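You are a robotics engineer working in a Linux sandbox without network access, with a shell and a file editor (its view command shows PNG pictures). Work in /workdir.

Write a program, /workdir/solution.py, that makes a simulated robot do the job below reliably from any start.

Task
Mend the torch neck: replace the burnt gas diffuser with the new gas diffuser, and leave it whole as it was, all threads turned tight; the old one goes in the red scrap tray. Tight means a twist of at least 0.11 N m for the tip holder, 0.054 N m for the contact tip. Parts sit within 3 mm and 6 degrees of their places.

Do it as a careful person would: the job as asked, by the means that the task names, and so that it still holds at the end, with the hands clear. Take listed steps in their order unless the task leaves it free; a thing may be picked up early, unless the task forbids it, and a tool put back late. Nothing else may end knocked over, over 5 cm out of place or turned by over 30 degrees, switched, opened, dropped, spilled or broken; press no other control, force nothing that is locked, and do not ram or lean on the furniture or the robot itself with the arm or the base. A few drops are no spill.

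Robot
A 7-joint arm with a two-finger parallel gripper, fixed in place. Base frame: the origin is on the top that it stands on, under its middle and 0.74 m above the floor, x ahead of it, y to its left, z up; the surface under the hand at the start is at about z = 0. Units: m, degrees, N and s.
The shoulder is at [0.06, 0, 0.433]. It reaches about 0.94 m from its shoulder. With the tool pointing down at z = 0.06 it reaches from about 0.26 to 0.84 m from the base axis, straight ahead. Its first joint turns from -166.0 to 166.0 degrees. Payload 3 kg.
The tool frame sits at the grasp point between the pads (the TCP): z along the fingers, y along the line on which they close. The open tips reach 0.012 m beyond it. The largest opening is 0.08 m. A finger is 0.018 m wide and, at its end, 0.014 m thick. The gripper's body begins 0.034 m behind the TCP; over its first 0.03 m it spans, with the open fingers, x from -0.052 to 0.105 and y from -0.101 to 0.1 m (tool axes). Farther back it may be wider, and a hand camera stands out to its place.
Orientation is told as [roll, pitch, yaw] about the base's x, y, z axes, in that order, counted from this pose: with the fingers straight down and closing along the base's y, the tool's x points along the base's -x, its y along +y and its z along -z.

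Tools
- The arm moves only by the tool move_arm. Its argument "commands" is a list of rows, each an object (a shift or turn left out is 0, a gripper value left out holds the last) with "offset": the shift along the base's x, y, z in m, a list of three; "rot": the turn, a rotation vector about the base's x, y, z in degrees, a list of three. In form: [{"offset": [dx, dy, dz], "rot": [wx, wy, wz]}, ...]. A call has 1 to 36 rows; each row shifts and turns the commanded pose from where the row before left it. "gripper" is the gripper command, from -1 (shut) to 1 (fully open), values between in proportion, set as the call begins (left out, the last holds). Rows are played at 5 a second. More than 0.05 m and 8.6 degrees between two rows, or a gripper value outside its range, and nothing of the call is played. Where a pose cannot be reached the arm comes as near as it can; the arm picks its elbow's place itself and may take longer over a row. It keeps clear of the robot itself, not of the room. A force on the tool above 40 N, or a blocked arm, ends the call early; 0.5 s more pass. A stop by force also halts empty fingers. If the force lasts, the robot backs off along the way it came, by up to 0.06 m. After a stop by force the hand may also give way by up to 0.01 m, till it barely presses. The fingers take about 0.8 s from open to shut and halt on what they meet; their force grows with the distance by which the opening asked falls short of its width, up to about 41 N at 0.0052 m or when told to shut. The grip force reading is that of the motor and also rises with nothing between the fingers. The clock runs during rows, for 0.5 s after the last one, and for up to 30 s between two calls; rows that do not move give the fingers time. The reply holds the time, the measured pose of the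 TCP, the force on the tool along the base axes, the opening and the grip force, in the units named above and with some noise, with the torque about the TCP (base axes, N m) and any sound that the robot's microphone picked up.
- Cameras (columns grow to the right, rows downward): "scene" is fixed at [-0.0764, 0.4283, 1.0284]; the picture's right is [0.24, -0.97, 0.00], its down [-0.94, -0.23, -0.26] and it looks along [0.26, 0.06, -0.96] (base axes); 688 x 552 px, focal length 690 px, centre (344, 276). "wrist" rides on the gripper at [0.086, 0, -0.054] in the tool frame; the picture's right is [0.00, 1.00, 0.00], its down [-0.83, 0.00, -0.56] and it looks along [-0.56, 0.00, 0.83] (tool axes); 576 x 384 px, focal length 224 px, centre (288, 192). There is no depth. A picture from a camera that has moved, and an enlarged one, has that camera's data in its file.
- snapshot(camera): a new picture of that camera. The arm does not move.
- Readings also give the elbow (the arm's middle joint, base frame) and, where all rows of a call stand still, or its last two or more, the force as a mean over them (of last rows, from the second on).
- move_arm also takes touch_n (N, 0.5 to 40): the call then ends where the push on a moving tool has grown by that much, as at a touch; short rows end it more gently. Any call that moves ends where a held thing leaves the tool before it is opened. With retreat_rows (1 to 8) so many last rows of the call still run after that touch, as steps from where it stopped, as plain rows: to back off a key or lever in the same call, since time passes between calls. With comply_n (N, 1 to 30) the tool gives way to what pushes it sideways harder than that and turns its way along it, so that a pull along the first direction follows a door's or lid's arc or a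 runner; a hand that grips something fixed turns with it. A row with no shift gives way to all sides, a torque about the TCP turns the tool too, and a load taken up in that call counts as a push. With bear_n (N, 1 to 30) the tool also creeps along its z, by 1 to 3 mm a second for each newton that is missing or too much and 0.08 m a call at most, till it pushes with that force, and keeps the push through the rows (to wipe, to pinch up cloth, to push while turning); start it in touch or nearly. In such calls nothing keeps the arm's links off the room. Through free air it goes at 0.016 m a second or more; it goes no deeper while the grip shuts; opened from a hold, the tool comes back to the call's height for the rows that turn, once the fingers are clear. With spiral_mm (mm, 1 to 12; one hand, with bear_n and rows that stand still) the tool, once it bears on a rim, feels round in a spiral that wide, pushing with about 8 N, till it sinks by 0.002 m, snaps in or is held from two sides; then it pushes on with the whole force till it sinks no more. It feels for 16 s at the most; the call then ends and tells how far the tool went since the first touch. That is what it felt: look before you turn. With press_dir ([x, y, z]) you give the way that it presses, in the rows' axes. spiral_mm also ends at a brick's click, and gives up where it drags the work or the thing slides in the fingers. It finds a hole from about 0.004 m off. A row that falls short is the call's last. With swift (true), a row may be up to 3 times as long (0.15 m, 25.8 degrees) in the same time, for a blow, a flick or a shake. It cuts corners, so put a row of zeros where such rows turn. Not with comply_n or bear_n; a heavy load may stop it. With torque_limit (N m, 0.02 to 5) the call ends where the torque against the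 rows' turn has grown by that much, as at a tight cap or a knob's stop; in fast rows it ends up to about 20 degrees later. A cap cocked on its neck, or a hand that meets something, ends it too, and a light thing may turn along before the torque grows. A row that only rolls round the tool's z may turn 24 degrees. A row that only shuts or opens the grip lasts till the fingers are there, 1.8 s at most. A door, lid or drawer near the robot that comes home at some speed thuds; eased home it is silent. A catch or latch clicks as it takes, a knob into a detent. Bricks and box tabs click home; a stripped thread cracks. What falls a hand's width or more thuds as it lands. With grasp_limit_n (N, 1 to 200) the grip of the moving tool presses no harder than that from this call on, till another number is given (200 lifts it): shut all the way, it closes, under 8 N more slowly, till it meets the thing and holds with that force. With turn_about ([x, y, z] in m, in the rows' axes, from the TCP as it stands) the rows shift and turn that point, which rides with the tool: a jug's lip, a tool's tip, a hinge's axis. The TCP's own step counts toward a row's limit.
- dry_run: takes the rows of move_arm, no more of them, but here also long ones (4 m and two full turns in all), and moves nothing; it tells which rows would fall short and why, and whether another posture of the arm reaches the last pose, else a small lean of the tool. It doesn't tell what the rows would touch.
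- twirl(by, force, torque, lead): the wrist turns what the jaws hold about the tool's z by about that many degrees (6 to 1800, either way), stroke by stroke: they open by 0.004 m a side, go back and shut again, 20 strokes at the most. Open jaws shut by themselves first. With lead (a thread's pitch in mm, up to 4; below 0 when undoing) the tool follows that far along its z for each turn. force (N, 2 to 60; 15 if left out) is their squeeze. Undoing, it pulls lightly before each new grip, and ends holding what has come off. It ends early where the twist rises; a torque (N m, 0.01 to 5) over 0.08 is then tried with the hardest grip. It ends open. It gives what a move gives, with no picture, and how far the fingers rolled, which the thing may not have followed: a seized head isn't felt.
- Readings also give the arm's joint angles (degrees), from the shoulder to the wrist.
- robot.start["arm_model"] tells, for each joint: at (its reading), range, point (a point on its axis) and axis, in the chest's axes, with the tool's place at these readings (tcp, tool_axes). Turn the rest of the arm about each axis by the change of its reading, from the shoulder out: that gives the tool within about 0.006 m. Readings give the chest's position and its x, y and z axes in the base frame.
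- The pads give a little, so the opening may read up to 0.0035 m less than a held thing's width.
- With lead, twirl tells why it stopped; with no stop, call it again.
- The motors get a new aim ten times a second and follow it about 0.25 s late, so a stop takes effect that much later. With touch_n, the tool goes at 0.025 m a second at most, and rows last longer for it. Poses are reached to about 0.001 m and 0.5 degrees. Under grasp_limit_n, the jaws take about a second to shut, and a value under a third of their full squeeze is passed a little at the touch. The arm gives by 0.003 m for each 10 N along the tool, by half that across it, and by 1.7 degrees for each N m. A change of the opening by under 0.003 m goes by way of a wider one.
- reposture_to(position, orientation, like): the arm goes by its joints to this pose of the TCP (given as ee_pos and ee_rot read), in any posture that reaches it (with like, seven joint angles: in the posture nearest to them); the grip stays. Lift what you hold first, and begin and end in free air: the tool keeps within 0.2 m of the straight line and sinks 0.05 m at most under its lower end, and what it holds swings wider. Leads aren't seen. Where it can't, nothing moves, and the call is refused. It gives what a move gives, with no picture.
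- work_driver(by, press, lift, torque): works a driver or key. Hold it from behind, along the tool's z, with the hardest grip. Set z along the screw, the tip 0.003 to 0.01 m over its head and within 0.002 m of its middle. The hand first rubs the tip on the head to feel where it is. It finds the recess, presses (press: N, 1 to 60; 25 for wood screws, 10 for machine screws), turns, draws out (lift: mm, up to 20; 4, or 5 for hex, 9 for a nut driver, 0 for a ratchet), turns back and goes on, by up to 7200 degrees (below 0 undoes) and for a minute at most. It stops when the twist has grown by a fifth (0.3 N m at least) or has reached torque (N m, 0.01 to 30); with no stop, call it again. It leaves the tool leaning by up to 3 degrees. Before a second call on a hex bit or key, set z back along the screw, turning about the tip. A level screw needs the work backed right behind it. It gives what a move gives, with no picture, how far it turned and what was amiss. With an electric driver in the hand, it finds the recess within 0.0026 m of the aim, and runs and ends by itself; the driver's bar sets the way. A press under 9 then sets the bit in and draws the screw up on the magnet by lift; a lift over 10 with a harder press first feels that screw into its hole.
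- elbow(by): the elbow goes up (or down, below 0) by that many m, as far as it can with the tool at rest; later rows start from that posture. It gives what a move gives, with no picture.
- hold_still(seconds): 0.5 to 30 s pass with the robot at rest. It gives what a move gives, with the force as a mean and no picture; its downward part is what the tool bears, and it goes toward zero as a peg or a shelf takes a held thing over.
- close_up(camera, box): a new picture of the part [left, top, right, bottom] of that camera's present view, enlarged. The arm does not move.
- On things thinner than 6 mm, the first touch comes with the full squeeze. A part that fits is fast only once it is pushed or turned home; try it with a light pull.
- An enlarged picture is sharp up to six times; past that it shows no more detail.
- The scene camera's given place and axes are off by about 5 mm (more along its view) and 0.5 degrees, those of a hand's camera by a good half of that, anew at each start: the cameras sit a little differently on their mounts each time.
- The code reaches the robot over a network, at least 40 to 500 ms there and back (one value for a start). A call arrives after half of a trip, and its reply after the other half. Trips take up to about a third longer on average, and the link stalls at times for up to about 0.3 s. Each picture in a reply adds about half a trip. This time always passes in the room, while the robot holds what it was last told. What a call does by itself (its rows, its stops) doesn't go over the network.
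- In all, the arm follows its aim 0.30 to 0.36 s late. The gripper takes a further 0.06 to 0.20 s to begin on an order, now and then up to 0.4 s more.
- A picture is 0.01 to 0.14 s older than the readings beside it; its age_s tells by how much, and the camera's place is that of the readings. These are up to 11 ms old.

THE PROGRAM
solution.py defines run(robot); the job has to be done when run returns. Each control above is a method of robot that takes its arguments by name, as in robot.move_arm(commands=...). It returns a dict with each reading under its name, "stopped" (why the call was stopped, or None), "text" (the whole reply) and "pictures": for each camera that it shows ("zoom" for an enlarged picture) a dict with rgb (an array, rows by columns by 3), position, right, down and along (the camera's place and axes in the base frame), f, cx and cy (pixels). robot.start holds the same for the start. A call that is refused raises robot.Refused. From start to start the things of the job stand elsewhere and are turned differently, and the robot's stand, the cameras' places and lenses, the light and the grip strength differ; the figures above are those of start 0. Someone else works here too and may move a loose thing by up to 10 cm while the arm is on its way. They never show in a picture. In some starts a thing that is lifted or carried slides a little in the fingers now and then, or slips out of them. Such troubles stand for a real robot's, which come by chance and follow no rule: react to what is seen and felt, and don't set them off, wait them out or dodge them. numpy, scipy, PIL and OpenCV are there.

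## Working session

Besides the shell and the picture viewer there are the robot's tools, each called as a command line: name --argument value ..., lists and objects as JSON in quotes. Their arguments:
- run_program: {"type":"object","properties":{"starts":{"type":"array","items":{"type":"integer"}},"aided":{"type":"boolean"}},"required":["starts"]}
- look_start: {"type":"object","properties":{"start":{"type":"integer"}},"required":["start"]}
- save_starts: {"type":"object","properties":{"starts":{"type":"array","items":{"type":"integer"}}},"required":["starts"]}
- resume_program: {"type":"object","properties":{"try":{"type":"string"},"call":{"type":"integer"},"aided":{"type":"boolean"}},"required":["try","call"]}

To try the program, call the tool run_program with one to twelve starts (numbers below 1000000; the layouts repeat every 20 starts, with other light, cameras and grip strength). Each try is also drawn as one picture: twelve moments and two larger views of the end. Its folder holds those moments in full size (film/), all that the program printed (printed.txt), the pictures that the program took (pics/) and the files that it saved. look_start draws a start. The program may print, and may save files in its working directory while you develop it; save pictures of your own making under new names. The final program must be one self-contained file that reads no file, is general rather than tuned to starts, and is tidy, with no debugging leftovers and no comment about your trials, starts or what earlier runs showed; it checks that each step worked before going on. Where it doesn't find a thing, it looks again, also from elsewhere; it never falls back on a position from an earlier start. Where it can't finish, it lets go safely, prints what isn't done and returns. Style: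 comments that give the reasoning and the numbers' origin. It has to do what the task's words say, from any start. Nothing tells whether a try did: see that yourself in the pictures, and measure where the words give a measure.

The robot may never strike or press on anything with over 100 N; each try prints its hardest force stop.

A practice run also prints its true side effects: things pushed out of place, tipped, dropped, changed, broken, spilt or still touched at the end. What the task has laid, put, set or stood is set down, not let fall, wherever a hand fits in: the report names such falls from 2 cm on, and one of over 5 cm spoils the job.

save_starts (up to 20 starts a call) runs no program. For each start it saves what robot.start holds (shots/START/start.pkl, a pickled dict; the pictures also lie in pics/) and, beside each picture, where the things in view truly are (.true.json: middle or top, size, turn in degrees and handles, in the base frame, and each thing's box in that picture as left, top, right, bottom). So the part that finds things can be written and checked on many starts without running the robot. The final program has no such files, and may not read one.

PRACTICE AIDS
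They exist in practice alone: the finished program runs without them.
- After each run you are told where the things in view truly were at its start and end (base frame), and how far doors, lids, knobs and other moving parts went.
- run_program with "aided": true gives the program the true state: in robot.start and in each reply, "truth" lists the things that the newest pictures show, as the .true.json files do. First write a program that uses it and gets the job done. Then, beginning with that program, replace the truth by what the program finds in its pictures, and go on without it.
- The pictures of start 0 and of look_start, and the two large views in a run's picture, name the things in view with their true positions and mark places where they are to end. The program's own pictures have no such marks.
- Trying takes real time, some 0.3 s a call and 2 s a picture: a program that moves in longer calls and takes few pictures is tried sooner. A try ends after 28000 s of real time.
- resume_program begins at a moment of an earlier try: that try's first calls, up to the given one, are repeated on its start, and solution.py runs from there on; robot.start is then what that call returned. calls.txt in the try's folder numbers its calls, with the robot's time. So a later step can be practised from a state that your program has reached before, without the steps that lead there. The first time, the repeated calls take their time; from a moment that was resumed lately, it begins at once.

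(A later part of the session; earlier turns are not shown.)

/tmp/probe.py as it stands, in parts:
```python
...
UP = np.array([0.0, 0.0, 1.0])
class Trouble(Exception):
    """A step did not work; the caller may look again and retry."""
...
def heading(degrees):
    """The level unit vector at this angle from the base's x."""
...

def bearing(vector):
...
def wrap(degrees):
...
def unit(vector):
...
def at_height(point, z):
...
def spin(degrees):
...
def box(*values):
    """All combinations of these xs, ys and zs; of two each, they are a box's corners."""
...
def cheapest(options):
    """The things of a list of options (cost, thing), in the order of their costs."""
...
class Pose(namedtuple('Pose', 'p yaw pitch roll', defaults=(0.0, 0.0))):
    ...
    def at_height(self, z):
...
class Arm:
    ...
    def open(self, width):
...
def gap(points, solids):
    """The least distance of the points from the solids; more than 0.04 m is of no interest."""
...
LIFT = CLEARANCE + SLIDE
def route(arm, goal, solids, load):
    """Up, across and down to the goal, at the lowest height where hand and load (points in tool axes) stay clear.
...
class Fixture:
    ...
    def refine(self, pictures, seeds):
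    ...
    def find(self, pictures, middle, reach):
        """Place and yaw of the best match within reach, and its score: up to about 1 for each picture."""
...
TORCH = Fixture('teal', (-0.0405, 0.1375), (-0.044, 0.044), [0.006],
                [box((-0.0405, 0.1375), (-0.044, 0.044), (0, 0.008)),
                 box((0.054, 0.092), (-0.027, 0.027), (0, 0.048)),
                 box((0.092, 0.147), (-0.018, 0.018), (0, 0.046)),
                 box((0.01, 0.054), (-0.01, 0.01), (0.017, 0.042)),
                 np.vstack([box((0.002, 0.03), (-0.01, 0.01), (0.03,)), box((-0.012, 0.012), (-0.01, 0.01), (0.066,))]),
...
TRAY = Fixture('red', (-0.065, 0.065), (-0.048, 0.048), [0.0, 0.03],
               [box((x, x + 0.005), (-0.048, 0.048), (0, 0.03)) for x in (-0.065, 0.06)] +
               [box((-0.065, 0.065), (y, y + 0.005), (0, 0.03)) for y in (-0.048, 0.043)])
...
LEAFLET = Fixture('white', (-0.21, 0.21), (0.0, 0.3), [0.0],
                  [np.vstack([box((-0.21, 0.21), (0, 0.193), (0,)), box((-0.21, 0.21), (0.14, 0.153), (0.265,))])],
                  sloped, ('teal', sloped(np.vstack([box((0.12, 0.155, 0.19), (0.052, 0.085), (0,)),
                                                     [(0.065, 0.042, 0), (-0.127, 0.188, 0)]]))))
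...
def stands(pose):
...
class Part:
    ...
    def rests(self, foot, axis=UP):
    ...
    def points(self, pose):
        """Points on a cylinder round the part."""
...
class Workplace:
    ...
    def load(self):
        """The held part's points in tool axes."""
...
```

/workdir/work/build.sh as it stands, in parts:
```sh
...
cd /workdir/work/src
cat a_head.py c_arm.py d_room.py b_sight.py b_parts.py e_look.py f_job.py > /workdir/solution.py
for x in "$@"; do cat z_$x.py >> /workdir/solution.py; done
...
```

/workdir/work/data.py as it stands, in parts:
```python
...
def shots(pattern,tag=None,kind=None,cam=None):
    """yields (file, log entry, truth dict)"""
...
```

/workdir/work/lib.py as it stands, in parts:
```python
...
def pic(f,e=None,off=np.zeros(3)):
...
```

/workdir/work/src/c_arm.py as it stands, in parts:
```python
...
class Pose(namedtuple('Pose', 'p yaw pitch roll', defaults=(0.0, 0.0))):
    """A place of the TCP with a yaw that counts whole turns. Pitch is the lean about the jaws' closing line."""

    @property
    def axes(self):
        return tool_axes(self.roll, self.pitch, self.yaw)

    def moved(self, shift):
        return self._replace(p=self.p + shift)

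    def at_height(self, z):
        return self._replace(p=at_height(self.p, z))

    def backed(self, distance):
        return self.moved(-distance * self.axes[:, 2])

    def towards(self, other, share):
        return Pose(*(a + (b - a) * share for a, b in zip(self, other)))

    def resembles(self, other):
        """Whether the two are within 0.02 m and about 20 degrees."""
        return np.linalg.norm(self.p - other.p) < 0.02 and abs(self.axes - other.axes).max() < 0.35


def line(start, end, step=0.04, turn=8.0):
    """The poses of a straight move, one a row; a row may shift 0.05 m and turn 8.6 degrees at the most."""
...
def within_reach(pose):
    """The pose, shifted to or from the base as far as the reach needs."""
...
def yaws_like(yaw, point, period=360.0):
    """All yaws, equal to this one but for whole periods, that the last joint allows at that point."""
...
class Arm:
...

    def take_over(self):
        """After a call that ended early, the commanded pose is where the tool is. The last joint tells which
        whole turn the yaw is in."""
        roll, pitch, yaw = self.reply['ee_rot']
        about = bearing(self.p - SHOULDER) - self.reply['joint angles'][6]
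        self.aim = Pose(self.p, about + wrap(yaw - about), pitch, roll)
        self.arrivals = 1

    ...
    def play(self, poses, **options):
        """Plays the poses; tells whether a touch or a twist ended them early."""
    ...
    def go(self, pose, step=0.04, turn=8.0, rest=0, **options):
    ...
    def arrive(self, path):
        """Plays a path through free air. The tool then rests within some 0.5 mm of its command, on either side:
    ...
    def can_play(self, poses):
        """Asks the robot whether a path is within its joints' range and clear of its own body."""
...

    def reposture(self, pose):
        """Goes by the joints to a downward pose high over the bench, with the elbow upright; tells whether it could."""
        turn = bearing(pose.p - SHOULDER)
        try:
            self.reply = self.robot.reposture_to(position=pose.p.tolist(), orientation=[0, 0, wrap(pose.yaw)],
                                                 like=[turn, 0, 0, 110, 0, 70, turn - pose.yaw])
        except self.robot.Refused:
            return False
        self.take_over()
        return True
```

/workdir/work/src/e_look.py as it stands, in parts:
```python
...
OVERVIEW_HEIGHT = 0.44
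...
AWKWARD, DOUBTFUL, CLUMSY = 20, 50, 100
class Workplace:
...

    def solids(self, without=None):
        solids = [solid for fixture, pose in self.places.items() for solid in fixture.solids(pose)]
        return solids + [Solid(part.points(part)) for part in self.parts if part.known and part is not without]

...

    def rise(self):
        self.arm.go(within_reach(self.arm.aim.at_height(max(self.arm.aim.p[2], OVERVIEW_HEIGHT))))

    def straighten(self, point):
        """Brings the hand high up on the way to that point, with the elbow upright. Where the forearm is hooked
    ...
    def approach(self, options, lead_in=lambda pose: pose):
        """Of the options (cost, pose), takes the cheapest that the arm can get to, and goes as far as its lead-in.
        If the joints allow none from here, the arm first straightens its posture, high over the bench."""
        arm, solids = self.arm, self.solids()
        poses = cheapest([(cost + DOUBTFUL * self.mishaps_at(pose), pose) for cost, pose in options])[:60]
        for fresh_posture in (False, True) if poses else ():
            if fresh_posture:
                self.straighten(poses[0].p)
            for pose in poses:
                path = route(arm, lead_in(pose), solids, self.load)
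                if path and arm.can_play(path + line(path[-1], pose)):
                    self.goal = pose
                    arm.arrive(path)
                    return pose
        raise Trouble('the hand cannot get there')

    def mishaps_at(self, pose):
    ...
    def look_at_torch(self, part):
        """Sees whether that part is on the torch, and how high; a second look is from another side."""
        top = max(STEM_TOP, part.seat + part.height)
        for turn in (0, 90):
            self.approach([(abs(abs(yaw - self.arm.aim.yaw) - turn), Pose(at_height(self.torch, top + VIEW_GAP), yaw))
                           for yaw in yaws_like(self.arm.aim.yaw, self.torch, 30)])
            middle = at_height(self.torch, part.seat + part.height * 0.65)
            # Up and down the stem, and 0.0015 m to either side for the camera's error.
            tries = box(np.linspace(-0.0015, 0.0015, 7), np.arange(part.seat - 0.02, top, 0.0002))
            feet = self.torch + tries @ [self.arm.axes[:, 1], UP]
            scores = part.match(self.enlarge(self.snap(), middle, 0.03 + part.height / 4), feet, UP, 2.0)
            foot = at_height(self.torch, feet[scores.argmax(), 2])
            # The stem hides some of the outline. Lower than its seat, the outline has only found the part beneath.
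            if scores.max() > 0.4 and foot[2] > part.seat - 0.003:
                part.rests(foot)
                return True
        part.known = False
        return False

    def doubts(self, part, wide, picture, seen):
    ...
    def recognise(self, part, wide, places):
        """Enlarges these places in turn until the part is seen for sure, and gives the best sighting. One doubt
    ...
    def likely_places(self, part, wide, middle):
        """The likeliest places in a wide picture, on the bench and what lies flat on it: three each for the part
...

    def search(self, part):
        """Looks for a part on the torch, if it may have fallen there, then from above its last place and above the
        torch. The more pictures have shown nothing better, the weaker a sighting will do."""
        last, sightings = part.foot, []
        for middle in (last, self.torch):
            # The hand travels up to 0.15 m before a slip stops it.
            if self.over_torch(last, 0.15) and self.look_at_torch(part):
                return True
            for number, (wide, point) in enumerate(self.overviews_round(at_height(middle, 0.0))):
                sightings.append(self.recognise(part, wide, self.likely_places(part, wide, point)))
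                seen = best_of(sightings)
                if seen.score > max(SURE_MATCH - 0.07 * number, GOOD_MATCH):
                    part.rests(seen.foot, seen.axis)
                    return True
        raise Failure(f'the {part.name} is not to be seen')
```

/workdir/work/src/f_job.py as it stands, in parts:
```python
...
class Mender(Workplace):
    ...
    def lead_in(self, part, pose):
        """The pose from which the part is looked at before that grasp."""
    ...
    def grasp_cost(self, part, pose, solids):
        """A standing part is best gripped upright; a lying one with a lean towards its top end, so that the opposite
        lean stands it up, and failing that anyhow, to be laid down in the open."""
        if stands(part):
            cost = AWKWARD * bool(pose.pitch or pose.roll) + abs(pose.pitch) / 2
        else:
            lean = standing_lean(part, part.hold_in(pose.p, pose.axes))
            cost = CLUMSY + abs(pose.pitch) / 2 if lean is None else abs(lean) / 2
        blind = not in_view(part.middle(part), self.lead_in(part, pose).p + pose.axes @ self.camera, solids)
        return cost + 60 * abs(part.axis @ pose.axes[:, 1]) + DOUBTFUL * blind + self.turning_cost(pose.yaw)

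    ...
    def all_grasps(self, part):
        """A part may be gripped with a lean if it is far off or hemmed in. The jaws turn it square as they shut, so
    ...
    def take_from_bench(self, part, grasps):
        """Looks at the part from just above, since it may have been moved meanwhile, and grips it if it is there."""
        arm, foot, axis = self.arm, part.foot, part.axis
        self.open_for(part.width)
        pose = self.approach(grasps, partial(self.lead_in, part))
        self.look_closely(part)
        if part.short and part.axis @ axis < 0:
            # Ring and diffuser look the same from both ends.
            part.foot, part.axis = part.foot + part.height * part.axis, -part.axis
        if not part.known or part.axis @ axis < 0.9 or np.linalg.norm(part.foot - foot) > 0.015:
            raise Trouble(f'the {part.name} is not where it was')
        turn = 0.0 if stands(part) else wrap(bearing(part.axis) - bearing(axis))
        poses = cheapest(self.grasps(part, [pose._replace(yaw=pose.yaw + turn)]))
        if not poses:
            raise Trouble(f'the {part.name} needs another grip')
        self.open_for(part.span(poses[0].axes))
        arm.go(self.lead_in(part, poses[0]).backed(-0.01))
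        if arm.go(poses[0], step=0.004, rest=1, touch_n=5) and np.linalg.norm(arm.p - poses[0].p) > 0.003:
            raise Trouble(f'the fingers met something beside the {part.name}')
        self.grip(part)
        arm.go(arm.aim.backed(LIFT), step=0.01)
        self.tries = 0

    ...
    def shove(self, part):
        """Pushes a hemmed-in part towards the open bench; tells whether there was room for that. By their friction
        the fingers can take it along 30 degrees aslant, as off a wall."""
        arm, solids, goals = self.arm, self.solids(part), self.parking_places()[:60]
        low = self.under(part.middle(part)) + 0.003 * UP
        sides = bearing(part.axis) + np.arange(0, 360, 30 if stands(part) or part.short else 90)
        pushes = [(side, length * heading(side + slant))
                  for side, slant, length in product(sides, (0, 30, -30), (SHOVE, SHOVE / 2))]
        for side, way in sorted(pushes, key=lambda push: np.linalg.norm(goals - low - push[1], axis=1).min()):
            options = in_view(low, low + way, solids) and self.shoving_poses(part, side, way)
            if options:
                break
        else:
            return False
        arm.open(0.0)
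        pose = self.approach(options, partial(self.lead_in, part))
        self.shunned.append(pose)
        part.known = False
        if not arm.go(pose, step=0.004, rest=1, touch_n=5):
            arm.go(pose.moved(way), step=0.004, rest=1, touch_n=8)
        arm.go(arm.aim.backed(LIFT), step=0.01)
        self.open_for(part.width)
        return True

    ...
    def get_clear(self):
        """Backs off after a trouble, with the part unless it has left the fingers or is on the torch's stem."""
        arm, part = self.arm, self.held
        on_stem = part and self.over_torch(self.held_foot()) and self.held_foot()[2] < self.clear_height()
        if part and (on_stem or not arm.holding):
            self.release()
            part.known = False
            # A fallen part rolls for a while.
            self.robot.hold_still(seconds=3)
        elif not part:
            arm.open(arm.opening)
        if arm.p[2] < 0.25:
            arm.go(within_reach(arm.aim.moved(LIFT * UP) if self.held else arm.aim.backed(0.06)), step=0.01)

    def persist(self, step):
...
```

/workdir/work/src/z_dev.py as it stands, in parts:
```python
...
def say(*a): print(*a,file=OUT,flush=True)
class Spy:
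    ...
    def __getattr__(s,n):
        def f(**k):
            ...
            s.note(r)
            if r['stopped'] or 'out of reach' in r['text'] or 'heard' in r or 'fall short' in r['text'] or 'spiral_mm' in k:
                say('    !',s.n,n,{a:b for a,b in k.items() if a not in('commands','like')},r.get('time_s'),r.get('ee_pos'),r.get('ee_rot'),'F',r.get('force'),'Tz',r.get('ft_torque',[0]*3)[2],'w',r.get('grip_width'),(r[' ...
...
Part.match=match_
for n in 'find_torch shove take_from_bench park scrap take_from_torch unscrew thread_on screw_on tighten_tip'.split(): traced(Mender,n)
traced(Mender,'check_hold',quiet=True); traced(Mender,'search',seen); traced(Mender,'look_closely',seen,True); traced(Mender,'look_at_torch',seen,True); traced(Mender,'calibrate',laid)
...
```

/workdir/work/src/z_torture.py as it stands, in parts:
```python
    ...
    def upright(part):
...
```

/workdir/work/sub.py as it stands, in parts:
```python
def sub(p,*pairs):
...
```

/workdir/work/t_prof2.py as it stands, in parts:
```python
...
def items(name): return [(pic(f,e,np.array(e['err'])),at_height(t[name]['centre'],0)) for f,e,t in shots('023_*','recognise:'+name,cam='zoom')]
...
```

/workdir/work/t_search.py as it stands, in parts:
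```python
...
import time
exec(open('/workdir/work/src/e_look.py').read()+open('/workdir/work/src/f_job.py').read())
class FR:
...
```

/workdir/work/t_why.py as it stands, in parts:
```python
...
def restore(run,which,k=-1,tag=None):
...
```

```bash
cd /workdir/work; export OMP_NUM_THREADS=1; python - <<'E'
from lib import *
import glob,time
for r in sorted(glob.glob('/workdir/runs/03[3-5]_start*')):
    try: L=json.load(open(r+'/log.json'))
    except: continue
    last=None
    for k,e in enumerate(L):
        for t in e['truth']:
            if t['name']=='leaflet':
                v=(t['centre'],t['yaw'])
                if last and v!=last: print(r[-11:],k,e['tag'],last,v,e['p'],e['rot'])
                last=v
R=[]
for run in ('035_start9','035_start17','034_start16','034_start3','034_start8','033_start0','033_start5','033_start14','033_start15'):
    S=[(f,e,t) for f,e,t in shots(run,cam='wrist') if e['tag'].startswith('search') and 'leaflet' in t and e['p'][2]>.3]
    for f,e,t in S[::max(1,len(S)//8)]:
        p=pic(f,e,np.array(e['err'])); t0=time.time(); P,sc=LEAFLET.refine([p],[np.array(e['places']['white'])]); tt=t['leaflet']
        loc=(np.array(tt['centre'])-at_height(P,0))@spin(P[2]); R.append((round(sc,2),run,(loc[:2]*1000-[0,96.5]).round(),round(wrap(tt['yaw']-P[2]),1),round(time.time()-t0,1)))
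for r in sorted(R,key=lambda r:-r[0]): print(*r)
E
```

```text
/033_start5 52 look_closely:spatter ring ([0.448, 0.533, 0.133], -94.0) ([0.462, 0.539, 0.133], -91.0) [0.4996, 0.1991, 0.0588] [0.1, 0.1, -10.1]
/033_start5 54 check_hold:spatter ring ([0.462, 0.539, 0.133], -91.0) ([0.476, 0.542, 0.133], -86.0) [0.237, 0.4002, 0.1941] [0.2, 0.1, -10.1]
034_start16 382 check_hold:tip holder ([0.816, 0.152, 0.133], -133.0) ([0.817, 0.15, 0.133], -133.0) [0.4467, -0.0085, 0.0883] [0.1, 69.6, -22.5]
034_start16 383 look_closely:tip holder ([0.817, 0.15, 0.133], -133.0) ([0.827, 0.138, 0.133], -129.0) [0.4473, -0.0086, 0.1009] [0.1, 69.6, -22.6]
/034_start2 80 search:tip holder ([0.558, 0.486, 0.133], 1.0) ([0.558, 0.487, 0.133], 1.0) [0.4346, 0.3451, 0.3463] [0.3, 33.9, -29.9]
/034_start3 41 check_hold:nozzle ([0.572, 0.421, 0.133], -94.0) ([0.592, 0.424, 0.133], -90.0) [0.0316, 0.4462, 0.1138] [0.4, -50.1, 120.7]
/034_start8 22 search:nozzle ([0.361, 0.5, 0.133], -108.0) ([0.368, 0.498, 0.133], -108.0) [0.1635, 0.5681, 0.3488] [-0.3, 33.9, 29.5]
/035_start2 16 search:nozzle ([0.558, 0.486, 0.133], 1.0) ([0.558, 0.493, 0.133], 1.0) [0.5541, 0.2712, 0.3473] [-0.3, 34.0, 89.9]
/035_start9 40 search:nozzle ([0.607, -0.527, 0.133], 162.0) ([0.607, -0.528, 0.133], 162.0) [0.5578, -0.4466, 0.3465] [0.2, 34.2, -105.1]
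/035_start9 67 check_hold:nozzle ([0.607, -0.528, 0.133], 162.0) ([0.606, -0.537, 0.133], 165.0) [0.5375, -0.0859, 0.0604] [0.0, -20.0, 171.2]
0.55 035_start9 [-0.  1.] 0.5 0.2
0.47 035_start9 [-0. -3.] -0.7 0.3
0.47 034_start8 [ 2. -0.] -0.2 0.3
0.45 035_start9 [ 2. -2.] 0.9 0.3
0.45 035_start9 [-0.  1.] 0.7 0.3
0.44 035_start9 [-1. -3.] -0.4 0.2
0.42 034_start16 [-2. -2.] 0.3 0.2
0.42 034_start16 [-2.  0.] 0.9 0.3
0.42 034_start3 [ 2. -1.] -0.2 0.2
0.42 033_start5 [3. 2.] -0.1 0.2
0.41 035_start9 [2. 1.] -0.5 0.4
0.41 033_start14 [3. 2.] 0.0 0.2
0.4 034_start3 [-3. -2.] -0.6 0.2
0.4 034_start3 [ 1. -0.] 0.3 0.2
0.39 034_start8 [-0. -5.] -0.4 0.3
0.39 034_start8 [ 2. -2.] -0.0 0.3
0.39 033_start0 [-0. -2.] -0.0 0.2
0.38 035_start9 [ 1. -0.] -0.1 0.4
0.38 033_start15 [-2. -2.] 0.4 0.2
0.37 034_start16 [-2. -1.] 0.3 0.3
0.37 034_start16 [ 1. -1.] 0.0 0.3
0.36 034_start16 [-2. -0.] 0.1 0.2
0.35 034_start3 [-2. -0.] 0.4 0.3
0.35 033_start0 [-1. -2.] 0.0 0.2
0.34 035_start17 [ 3. -1.] 0.4 0.3
0.34 033_start15 [-2. -7.] -0.1 0.2
0.33 035_start17 [ 1. -0.] 0.5 0.2
0.33 034_start3 [-0.  0.] -0.2 0.3
0.32 034_start3 [-1. -0.] -0.2 0.2
0.31 035_start9 [ 3. -3.] -0.0 0.3
0.3 035_start9 [-2. -3.] 0.6 0.2
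0.29 034_start3 [ 2. -2.] 0.5 0.2
0.28 034_start3 [-2. -0.] 0.7 0.3
0.28 033_start14 [4. 5.] -1.1 0.2
0.27 033_start5 [ 2. -2.] 0.0 0.3
0.27 033_start14 [ 4. -4.] 0.0 0.3
0.26 033_start5 [2. 0.] 0.2 0.2
0.25 035_start17 [ 8. -0.] 1.6 0.2
0.25 034_start16 [ 1. -3.] -0.2 0.2
0.24 035_start9 [-1.  1.] -0.4 0.2
0.24 033_start15 [ 1. -3.] -0.5 0.3
0.21 035_start17 [ 1. -1.] -0.2 0.3
0.19 035_start17 [ 8. -4.] 1.0 0.2
0.18 033_start15 [-1. -2.] -0.1 0.2
0.16 035_start17 [4. 6.] -1.1 0.2
0.1 034_start3 [ 2. -4.] 0.6 0.4
0.09 034_start3 [43.  1.] 2.2 0.2
0.08 033_start0 [-1.  1.] 0.5 0.2
0.07 034_start16 [-1.  1.] 1.1 0.2
0.04 035_start17 [43. -3.] 2.3 0.3
0.04 034_start16 [-4. -1.] -0.4 0.3
0.04 034_start3 [-2.  3.] 0.5 0.2
0.03 034_start16 [-2. -1.] 0.4 0.2
0.02 035_start17 [-0. -4.] 0.0 0.2
0.0 035_start17 [-69.  -0.] 7.2 0.2
0.0 035_start17 [-67.   1.] 6.4 0.2
```

```bash
cd /workdir/work; export OMP_NUM_THREADS=1; python - <<'E'
from sub import sub
sub('c_arm.py',
('''    def take_over(self):''','''    @property
    def twisted(self):
        """Whether upper arm or forearm has rolled about a quarter turn from the posture with the elbow upright."""
        joints = self.reply['joint angles']
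        return abs(joints[2]) > 80 or abs(joints[4]) > 100

    def take_over(self):'''),
('''    def reposture(self, pose):''','''    def raise_elbow(self):
        """The elbow drifts aside as the tool turns, while the plans count on its being upright."""
        if abs(self.reply['joint angles'][2]) > 30:
            self.reply = self.robot.elbow(by=0.3)
            self.take_over()

    def reposture(self, pose):'''))
sub('e_look.py',
('''    def rise(self):
        self.arm.go(within_reach(self.arm.aim.at_height(max(self.arm.aim.p[2], OVERVIEW_HEIGHT))))
''','''    def go_to_first(self, poses, lead_in=lambda pose: pose):
        """Goes to the lead-in of the first of these poses that room and joints allow; gives that pose, or None."""
        arm, solids = self.arm, self.solids()
        arm.raise_elbow()
        for pose in poses:
            path = route(arm, lead_in(pose), solids, self.load)
            if path and arm.can_play(path + line(path[-1], pose)):
                self.goal = pose
                arm.arrive(path)
                return pose
        return None

    def rise(self):
        """Goes straight up; or, if a joint's stop is in the way, upright, turning and outwards."""
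        top = self.arm.aim.at_height(max(self.arm.p[2], OVERVIEW_HEIGHT))
        others = [Pose(top.p + out * heading(bearing(top.p)), top.yaw + turn)
                  for out, turn in product((0, 0.1, -0.1), (0, 60, -60))]
        if not self.go_to_first(map(within_reach, [top] + others)):
            raise Trouble('the hand cannot get up')
'''),
('''        If the joints allow none from here, the arm first straightens its posture, high over the bench."""
        arm, solids = self.arm, self.solids()
        poses = cheapest([(cost + DOUBTFUL * self.mishaps_at(pose), pose) for cost, pose in options])[:60]
        for fresh_posture in (False, True) if poses else ():
            if fresh_posture:
                self.straighten(poses[0].p)
            for pose in poses:
                path = route(arm, lead_in(pose), solids, self.load)
                if path and arm.can_play(path + line(path[-1], pose)):
                    self.goal = pose
                    arm.arrive(path)
                    return pose
        raise Trouble('the hand cannot get there')
''','''        If the joints allow none from here, the arm first straightens its posture, high over the bench; with no
        load to risk up there, it does so whenever it is twisted."""
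        poses = cheapest([(cost + DOUBTFUL * self.mishaps_at(pose), pose) for cost, pose in options])[:60]
        pose = self.go_to_first(poses, lead_in) if self.held or not self.arm.twisted else None
        if poses and not pose:
            self.straighten(poses[0].p)
            pose = self.go_to_first(poses, lead_in)
        if not pose:
            raise Trouble('the hand cannot get there')
        return pose
'''),
('''    def solids(self, without=None):''','''    def square_yaw(self, part):
        """The yaw of the big thing nearest to the part: beside that, a hand that is square to it fits best."""
        nearest = min(self.places, key=lambda fixture: gap(part.points(part), fixture.solids(self.places[fixture])))
        return self.places[nearest][2]

    def solids(self, without=None):'''),
('''    def search(self, part):''','''    def follow_loose_things(self, picture):
        """Tray and leaflet may have been moved; one picture that shows them well tells their places to 0.003 m."""
        for fixture in {TRAY, LEAFLET} & set(self.places):
            pose, score = fixture.find([picture], self.places[fixture], 0.2)
            if score > 0.3:
                self.places[fixture] = pose

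    def search(self, part):'''),
('''                sightings.append(self.recognise(part, wide, self.likely_places(part, wide, point)))
''','''                self.follow_loose_things(wide)
                sightings.append(self.recognise(part, wide, self.likely_places(part, wide, point)))
'''))
sub('f_job.py',
('''        if stands(part):
            leans += [(0, roll) for roll in (10, -10, 15, -15) if part.short]
            yaws = yaws_like(self.arm.aim.yaw, part.foot, 10)
        else:
            skews = (0, 15, -15) if part.short else (0, 15, -15, 30, -30)
            yaws = np.hstack([yaws_like(bearing(part.axis) + skew, part.foot, 180) for skew in skews])
''','''        yaws = yaws_like(self.square_yaw(part), part.foot, 10)
        if stands(part):
            leans += [(0, roll) for roll in (10, -10, 15, -15) if part.short]
        else:
            skews = abs(wrap(2 * (yaws - bearing(part.axis)))) / 2
            yaws = [*yaws_like(bearing(part.axis), part.foot, 180), *yaws[skews < (20 if part.short else 35)]]
'''),
('''            raise Trouble(f'the {part.name} is not where it was')
''','''            part.known = False
            raise Trouble(f'the {part.name} is not where it was')
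'''),
('''        sides = bearing(part.axis) + np.arange(0, 360, 30 if stands(part) or part.short else 90)
''','''        sides = self.square_yaw(part) + np.arange(0, 360, 30)
        if not stands(part) and not part.short:
            sides = [*sides[::3], *bearing(part.axis) + np.arange(0, 360, 90)]
'''),
('''        if arm.p[2] < 0.25:
            arm.go(within_reach(arm.aim.moved(LIFT * UP) if self.held else arm.aim.backed(0.06)), step=0.01)
''','''        path = line(arm.aim, within_reach(arm.aim.moved(LIFT * UP) if self.held else arm.aim.backed(0.06)), 0.01)
        if arm.p[2] < 0.25 and arm.can_play(path):
            arm.play(path)
'''))
sub('z_dev.py',("for n in 'find_torch shove","for n in 'straighten find_torch shove"),
("if r['stopped'] or 'out of reach' in r['text'] or","if n=='elbow': say('     elbow',r['joint angles'])\n            elif r['stopped'] or 'out of reach' in r['text'] or"))
E
cat > t_sh.py <<'E'
from t_why2 import *
class Stop(Exception): pass
def tryshove(J,part):
    J.parking_places=lambda: np.array([J.torch+.16*heading(J.places[TORCH][2]+90)+d for d in box((-.05,0,.05),(-.05,0,.05),(0,))])
    got=[]
    def sp(part,side,way,f=J.shoving_poses):
        o=f(part,side,way)
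        if o: got.append((round(side),way.round(3),len(o),round(min(c for c,_ in o)))); raise Stop
        return o
    J.shoving_poses=sp; t0=time.time()
    try: J.shove(part)
    except Stop: pass
    del J.shoving_poses
    return got,round(time.time()-t0,1)
if __name__=='__main__':
  for run,which,foot,axis in (('035_start2','new',[0.3901,0.3259,0.0134],[-0.9359,-0.3522,0]),('035_start9','new',[0.5201,-0.4057,0.0094],[0.6208,0.784,0.]),('034_start2','holder',[0.4394,0.3749,0.0086],[0.9996,-0.0265,0.]),('034_start3','holder',[0.1485,0.4382,0.0166],[0.9911,0.1328,0.])):
    J,part=restore(run,which); part.rests(np.array(foot),unit(np.array(axis)))
    f,e,t=[s for s in shots(run,cam='wrist') if s[1]['p'][2]>.3][-1]; t0=time.time(); b={k.colour:v for k,v in J.places.items()}; J.follow_loose_things(pic(f,e,np.array(e['err']))); print(run,round(time.time()-t0,1),[(k.colour,(v-b[k.colour]).round(3)) for k,v in J.places.items()])
    t0=time.time(); G=J.all_grasps(part); print('   grasps',len(G),round(time.time()-t0,1),tryshove(J,part))
E
python t_sh.py
```

```text
035_start2 1.8 [('teal', array([0., 0., 0.])), ('red', array([-0.003, -0.001,  0.769])), ('tan', array([0., 0., 0.])), ('white', array([-0.002,  0.004, -0.594]))]
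   grasps 0 0.7 ([], 3.4)
035_start9 1.7 [('teal', array([0., 0., 0.])), ('red', array([0.001, 0.005, 0.939])), ('tan', array([0., 0., 0.])), ('white', array([-0.003, -0.006,  2.56 ]))]
   grasps 0 1.5 ([(495, array([-0.009,  0.034,  0.   ]), 1, 45)], 1.9)
034_start2 1.7 [('teal', array([0., 0., 0.])), ('red', array([  -0.002,    0.   , -179.971])), ('tan', array([0., 0., 0.])), ('white', array([0., 0., 0.]))]
   grasps 0 1.8 ([(181, array([-0.03 , -0.018,  0.   ]), 8, 12)], 2.0)
034_start3 0.5 [('teal', array([0., 0., 0.])), ('red', array([0., 0., 0.])), ('tan', array([0., 0., 0.])), ('white', array([0., 0., 0.]))]
   grasps 2 4.5 ([(181, array([-0.03 , -0.018,  0.   ]), 1, 47)], 4.7)
```

```bash
cd /workdir; ls; cat work/build.sh; wc -l work/src/*; ls runs | tail -20
```

```text
pics
runs
shots
solution.py
start0
work
#!/bin/bash
cd /workdir/work/src
cat a_head.py c_arm.py d_room.py b_sight.py b_parts.py e_look.py f_job.py > /workdir/solution.py
for x in "$@"; do cat z_$x.py >> /workdir/solution.py; done
python -c "import ast;ast.parse(open('/workdir/solution.py').read())" && wc -l /workdir/solution.py
python -m pyflakes /workdir/solution.py 2>/dev/null | head
    78 work/src/a_head.py
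   230 work/src/b_parts.py
   197 work/src/b_sight.py
   209 work/src/c_arm.py
   119 work/src/d_room.py
   329 work/src/e_look.py
   538 work/src/f_job.py
   103 work/src/z_dev.py
     9 work/src/z_drops.py
    27 work/src/z_probe.py
    92 work/src/z_survey.py
    42 work/src/z_torture.py
  1973 total
033_start17
033_start2
033_start3
033_start4
033_start5
033_start6
033_start7
034_start16
034_start17
034_start2
034_start3
034_start5
034_start8
035_start12
035_start17
035_start2
035_start3
035_start7
035_start9
036_start9
```

```bash
cd /workdir/work/src; cat a_head.py c_arm.py
```

```text
"""Mend a torch neck: swap its burnt gas diffuser for the new one.

From the bottom up, the torch's upright stem carries the diffuser, a spatter ring, the tip holder (on a thread, with
the contact tip screwed into it) and, over them all, the nozzle (a push fit). The robot stands the nozzle, the holder
and the ring on the bench, sets the burnt diffuser into the scrap tray, and builds the torch up again with the new one.

Big things are found by their colours, the parts by matching their outlines to the edges in the hand camera's
pictures. Each part is looked at before it is taken from the bench, while it is held and after it is put; when it is
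not as expected, it is set down or searched for, and its step starts over. Units are m, degrees and N.
"""
from collections import Counter, namedtuple
from functools import cached_property, lru_cache, partial
from itertools import chain, islice, product, takewhile

import cv2
import numpy as np
from scipy.spatial import ConvexHull
from scipy.spatial.transform import Rotation

UP = np.array([0.0, 0.0, 1.0])


class Trouble(Exception):
    """A step did not work; the caller may look again and retry."""


class Jolt(Trouble):
    """The robot stopped a call at its force limit."""


class Failure(Exception):
    """A step cannot be done."""


def heading(degrees):
    """The level unit vector at this angle from the base's x."""
    return np.array([np.cos(np.radians(degrees)), np.sin(np.radians(degrees)), 0.0])


def bearing(vector):
    return float(np.degrees(np.arctan2(vector[1], vector[0])))


def wrap(degrees):
    return (degrees + 180.0) % 360.0 - 180.0


def unit(vector):
    return vector / np.linalg.norm(vector, axis=-1, keepdims=True)


def cross(a, b):
    """As numpy's, for two single vectors and ten times as fast."""
    return np.array([a[1] * b[2] - a[2] * b[1], a[2] * b[0] - a[0] * b[2], a[0] * b[1] - a[1] * b[0]])


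def at_height(point, z):
    return np.array([point[0], point[1], z], float)


def spin(degrees):
    return Rotation.from_euler('z', degrees, degrees=True).as_matrix()


def box(*values):
    """All combinations of these xs, ys and zs; of two each, they are a box's corners."""
    return np.array(list(product(*values)), float)


def cost_of(option):
    return option[0]


def cheapest(options):
    """The things of a list of options (cost, thing), in the order of their costs."""
    return [thing for _, thing in sorted(options, key=cost_of)]


# ---------------------------------------------------------------- the arm

SHOULDER = np.array([0.06, 0.0, 0.433])
TOOL_DOWN = np.diag([-1.0, 1.0, -1.0])
# From the arm's model: the wrist's centre lies 0.207 m behind the TCP and 0.088 m aside; upper arm and forearm
# are 0.327 and 0.393 m long, the latter cranked by 12 degrees. The elbow's stops leave 0.20 to 0.72 m between
# shoulder and wrist; keep inside that.
WRIST_BACK, WRIST_ASIDE, UPPER_ARM, FOREARM, CRANK = 0.207, 0.088, 0.327, 0.393, np.radians(12)
WRIST_NEAREST, WRIST_FARTHEST = 0.235, 0.690
# The last joint reads about (bearing of the TCP - yaw) and runs from -209 to 119 degrees: so yaw - bearing may
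# lie in this range, with a reserve for the elbow's swing.
YAW_RANGE = (-105.0, 195.0)
FINGER_REACH = 0.012
# The thinnest thing gripped reads 0.01 m, so jaws that read less than this are empty.
EMPTY = 0.006


@lru_cache(maxsize=4096)
def tool_axes(roll, pitch, yaw):
    return Rotation.from_euler('xyz', [roll, pitch, yaw], degrees=True).as_matrix() @ TOOL_DOWN


class Pose(namedtuple('Pose', 'p yaw pitch roll', defaults=(0.0, 0.0))):
    """A place of the TCP with a yaw that counts whole turns. Pitch is the lean about the jaws' closing line."""

    @property
    def axes(self):
        return tool_axes(self.roll, self.pitch, self.yaw)

    def moved(self, shift):
        return self._replace(p=self.p + shift)

    def at_height(self, z):
        return self._replace(p=at_height(self.p, z))

    def backed(self, distance):
        return self.moved(-distance * self.axes[:, 2])

    def towards(self, other, share):
        return Pose(*(a + (b - a) * share for a, b in zip(self, other)))

    def resembles(self, other):
        """Whether the two are within 0.02 m and about 20 degrees."""
        return np.linalg.norm(self.p - other.p) < 0.02 and abs(self.axes - other.axes).max() < 0.35


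def line(start, end, step=0.04, turn=8.0):
    """The poses of a straight move, one a row; a row may shift 0.05 m and turn 8.6 degrees at the most."""
    angle = np.hypot(abs(end.yaw - start.yaw) + abs(end.roll - start.roll), end.pitch - start.pitch)
    count = int(np.ceil(max(np.linalg.norm(end.p - start.p) / step, angle / turn, 1)))
    return [start.towards(end, (i + 1) / count) for i in range(count)]


def wrist_frame(pose):
    """The wrist's centre, the forearm's axis and the axis of the wrist's hinge, with the elbow upright. The hinge
    is square to forearm and tool, and the centre square to it beside the tool: two rounds settle that."""
    along = pose.axes[:, 2]
    flange = pose.p - WRIST_BACK * along
    hinge = heading(bearing(flange - SHOULDER) + 90)
    for _ in range(2):
        out = flange - WRIST_ASIDE * unit(cross(along, hinge)) - SHOULDER
        span, left = np.linalg.norm(out), heading(bearing(out) + 90)
        dip = CRANK + np.arccos(min((span ** 2 + FOREARM ** 2 - UPPER_ARM ** 2) / (2 * span * FOREARM), 1))
        forearm = (np.cos(dip) * out + np.sin(dip) * cross(left, out)) / span
        hinge = unit(cross(forearm, along))
        hinge *= np.copysign(1, hinge @ left)
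    return flange - WRIST_ASIDE * cross(along, hinge), forearm, hinge


def overreach(pose):
    """How far the wrist lies beyond (+) or short of (-) its comfortable range."""
    span = np.linalg.norm(wrist_frame(pose)[0] - SHOULDER)
    return span - np.clip(span, WRIST_NEAREST, WRIST_FARTHEST)


def within_reach(pose):
    """The pose, shifted to or from the base as far as the reach needs."""
    outward = heading(bearing(pose.p - SHOULDER))
    for _ in range(8):
        excess = overreach(pose)
        if abs(excess) < 0.0005:
            break
        pose = pose.moved(-excess * outward)
    return pose


def yaws_like(yaw, point, period=360.0):
    """All yaws, equal to this one but for whole periods, that the last joint allows at that point."""
    low, high = bearing(point - SHOULDER) + np.array(YAW_RANGE)
    return np.arange(low + (yaw - low) % period, high, period)


class Arm:
    """Moves the tool and keeps account of the commanded pose, which the robot does not tell."""

    def __init__(self, robot):
        self.robot = robot
        self.reply = robot.start
        self.holding = False
        self.opening = self.width
        self.take_over()

    @property
    def axes(self):
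        return tool_axes(*self.reply['ee_rot'])

    @property
    def p(self):
        return np.array(self.reply['ee_pos'], float)

    @property
    def width(self):
        return self.reply['grip_width']

    @property
    def twisted(self):
        """Whether upper arm or forearm has rolled about a quarter turn from the posture with the elbow upright."""
        joints = self.reply['joint angles']
        return abs(joints[2]) > 80 or abs(joints[4]) > 100

    def take_over(self):
        """After a call that ended early, the commanded pose is where the tool is. The last joint tells which
        whole turn the yaw is in."""
        roll, pitch, yaw = self.reply['ee_rot']
        about = bearing(self.p - SHOULDER) - self.reply['joint angles'][6]
        self.aim = Pose(self.p, about + wrap(yaw - about), pitch, roll)
        self.arrivals = 1

    def rows(self, poses):
        return [{'offset': (pose.p - before.p).tolist(),
                 'rot': Rotation.from_matrix(pose.axes @ before.axes.T).as_rotvec(degrees=True).tolist()}
                for before, pose in zip([self.aim] + poses, poses)]

    def play(self, poses, **options):
        """Plays the poses; tells whether a touch or a twist ended them early."""
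        for first in range(0, len(poses), 36):
            batch = poses[first:first + 36]
            self.reply = self.robot.move_arm(commands=self.rows(batch), **options)
            stop, fell_short = self.reply['stopped'] or '', 'out of reach' in self.reply['text']
            self.aim = batch[-1]
            if stop or fell_short or 'bear_n' in options:
                self.take_over()
            if self.holding and (self.width < EMPTY or 'left the tool' in stop):
                self.holding = False
                raise Trouble('it slipped out of the fingers')
            if 'passed its limit' in stop:
                raise Jolt('the force on the hand was too high')
            if stop and ('touch_n' in options or 'torque_limit' in options or 'bear_n' in options):
                return True
            if stop or fell_short:
                raise Trouble(stop or 'the arm fell short')
        return False

    def go(self, pose, step=0.04, turn=8.0, rest=0, **options):
        return self.play(line(self.aim, pose, step, turn) + [pose] * rest, **options)

    def shift(self, dz, **options):
        return self.go(self.aim.moved(dz * UP), **options)

    def arrive(self, path):
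        """Plays a path through free air. The tool then rests within some 0.5 mm of its command, on either side:
        the mean of these misses is the error of the account."""
        self.play(path + path[-1:])
        self.arrivals += 1
        self.aim = self.aim.moved((self.p - self.aim.p) / min(self.arrivals, 10))

    def open(self, width):
        self.holding, self.opening = False, width
        self.play([self.aim], gripper=float(np.clip(width / 0.04 - 1, -1, 1)))

    def shut(self):
        """First slowly, under 8 N, so as to flick nothing away; then with the full force. That is as high as the
        robot's force limit, so squeezing a fixed part may end the call: the jaws are then told once more."""
        self.play([self.aim], gripper=-1.0, grasp_limit_n=7)
        try:
            self.play([self.aim], gripper=-1.0, grasp_limit_n=200)
        except Jolt:
            self.play([self.aim], gripper=-1.0)

    def give_way(self):
        """Takes the side load off the tool: the arm gives 0.00015 m for each newton across it."""
        self.go(self.aim.moved(0.00015 * at_height(self.reply['force'], 0.0)))

    def can_play(self, poses):
        """Asks the robot whether a path is within its joints' range and clear of its own body."""
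        picked = [poses[i] for i in np.unique(np.linspace(0, len(poses) - 1, 30).round().astype(int))]
        try:
            return 'fall short' not in self.robot.dry_run(commands=self.rows(picked))['text']
        except self.robot.Refused:
            return False

    def raise_elbow(self):
        """The elbow drifts aside as the tool turns, while the plans count on its being upright."""
        if abs(self.reply['joint angles'][2]) > 30:
            self.reply = self.robot.elbow(by=0.3)
            self.take_over()

    def reposture(self, pose):
        """Goes by the joints to a downward pose high over the bench, with the elbow upright; tells whether it could."""
        turn = bearing(pose.p - SHOULDER)
        try:
            self.reply = self.robot.reposture_to(position=pose.p.tolist(), orientation=[0, 0, wrap(pose.yaw)],
                                                 like=[turn, 0, 0, 110, 0, 70, turn - pose.yaw])
        except self.robot.Refused:
            return False
        self.take_over()
        return True
```

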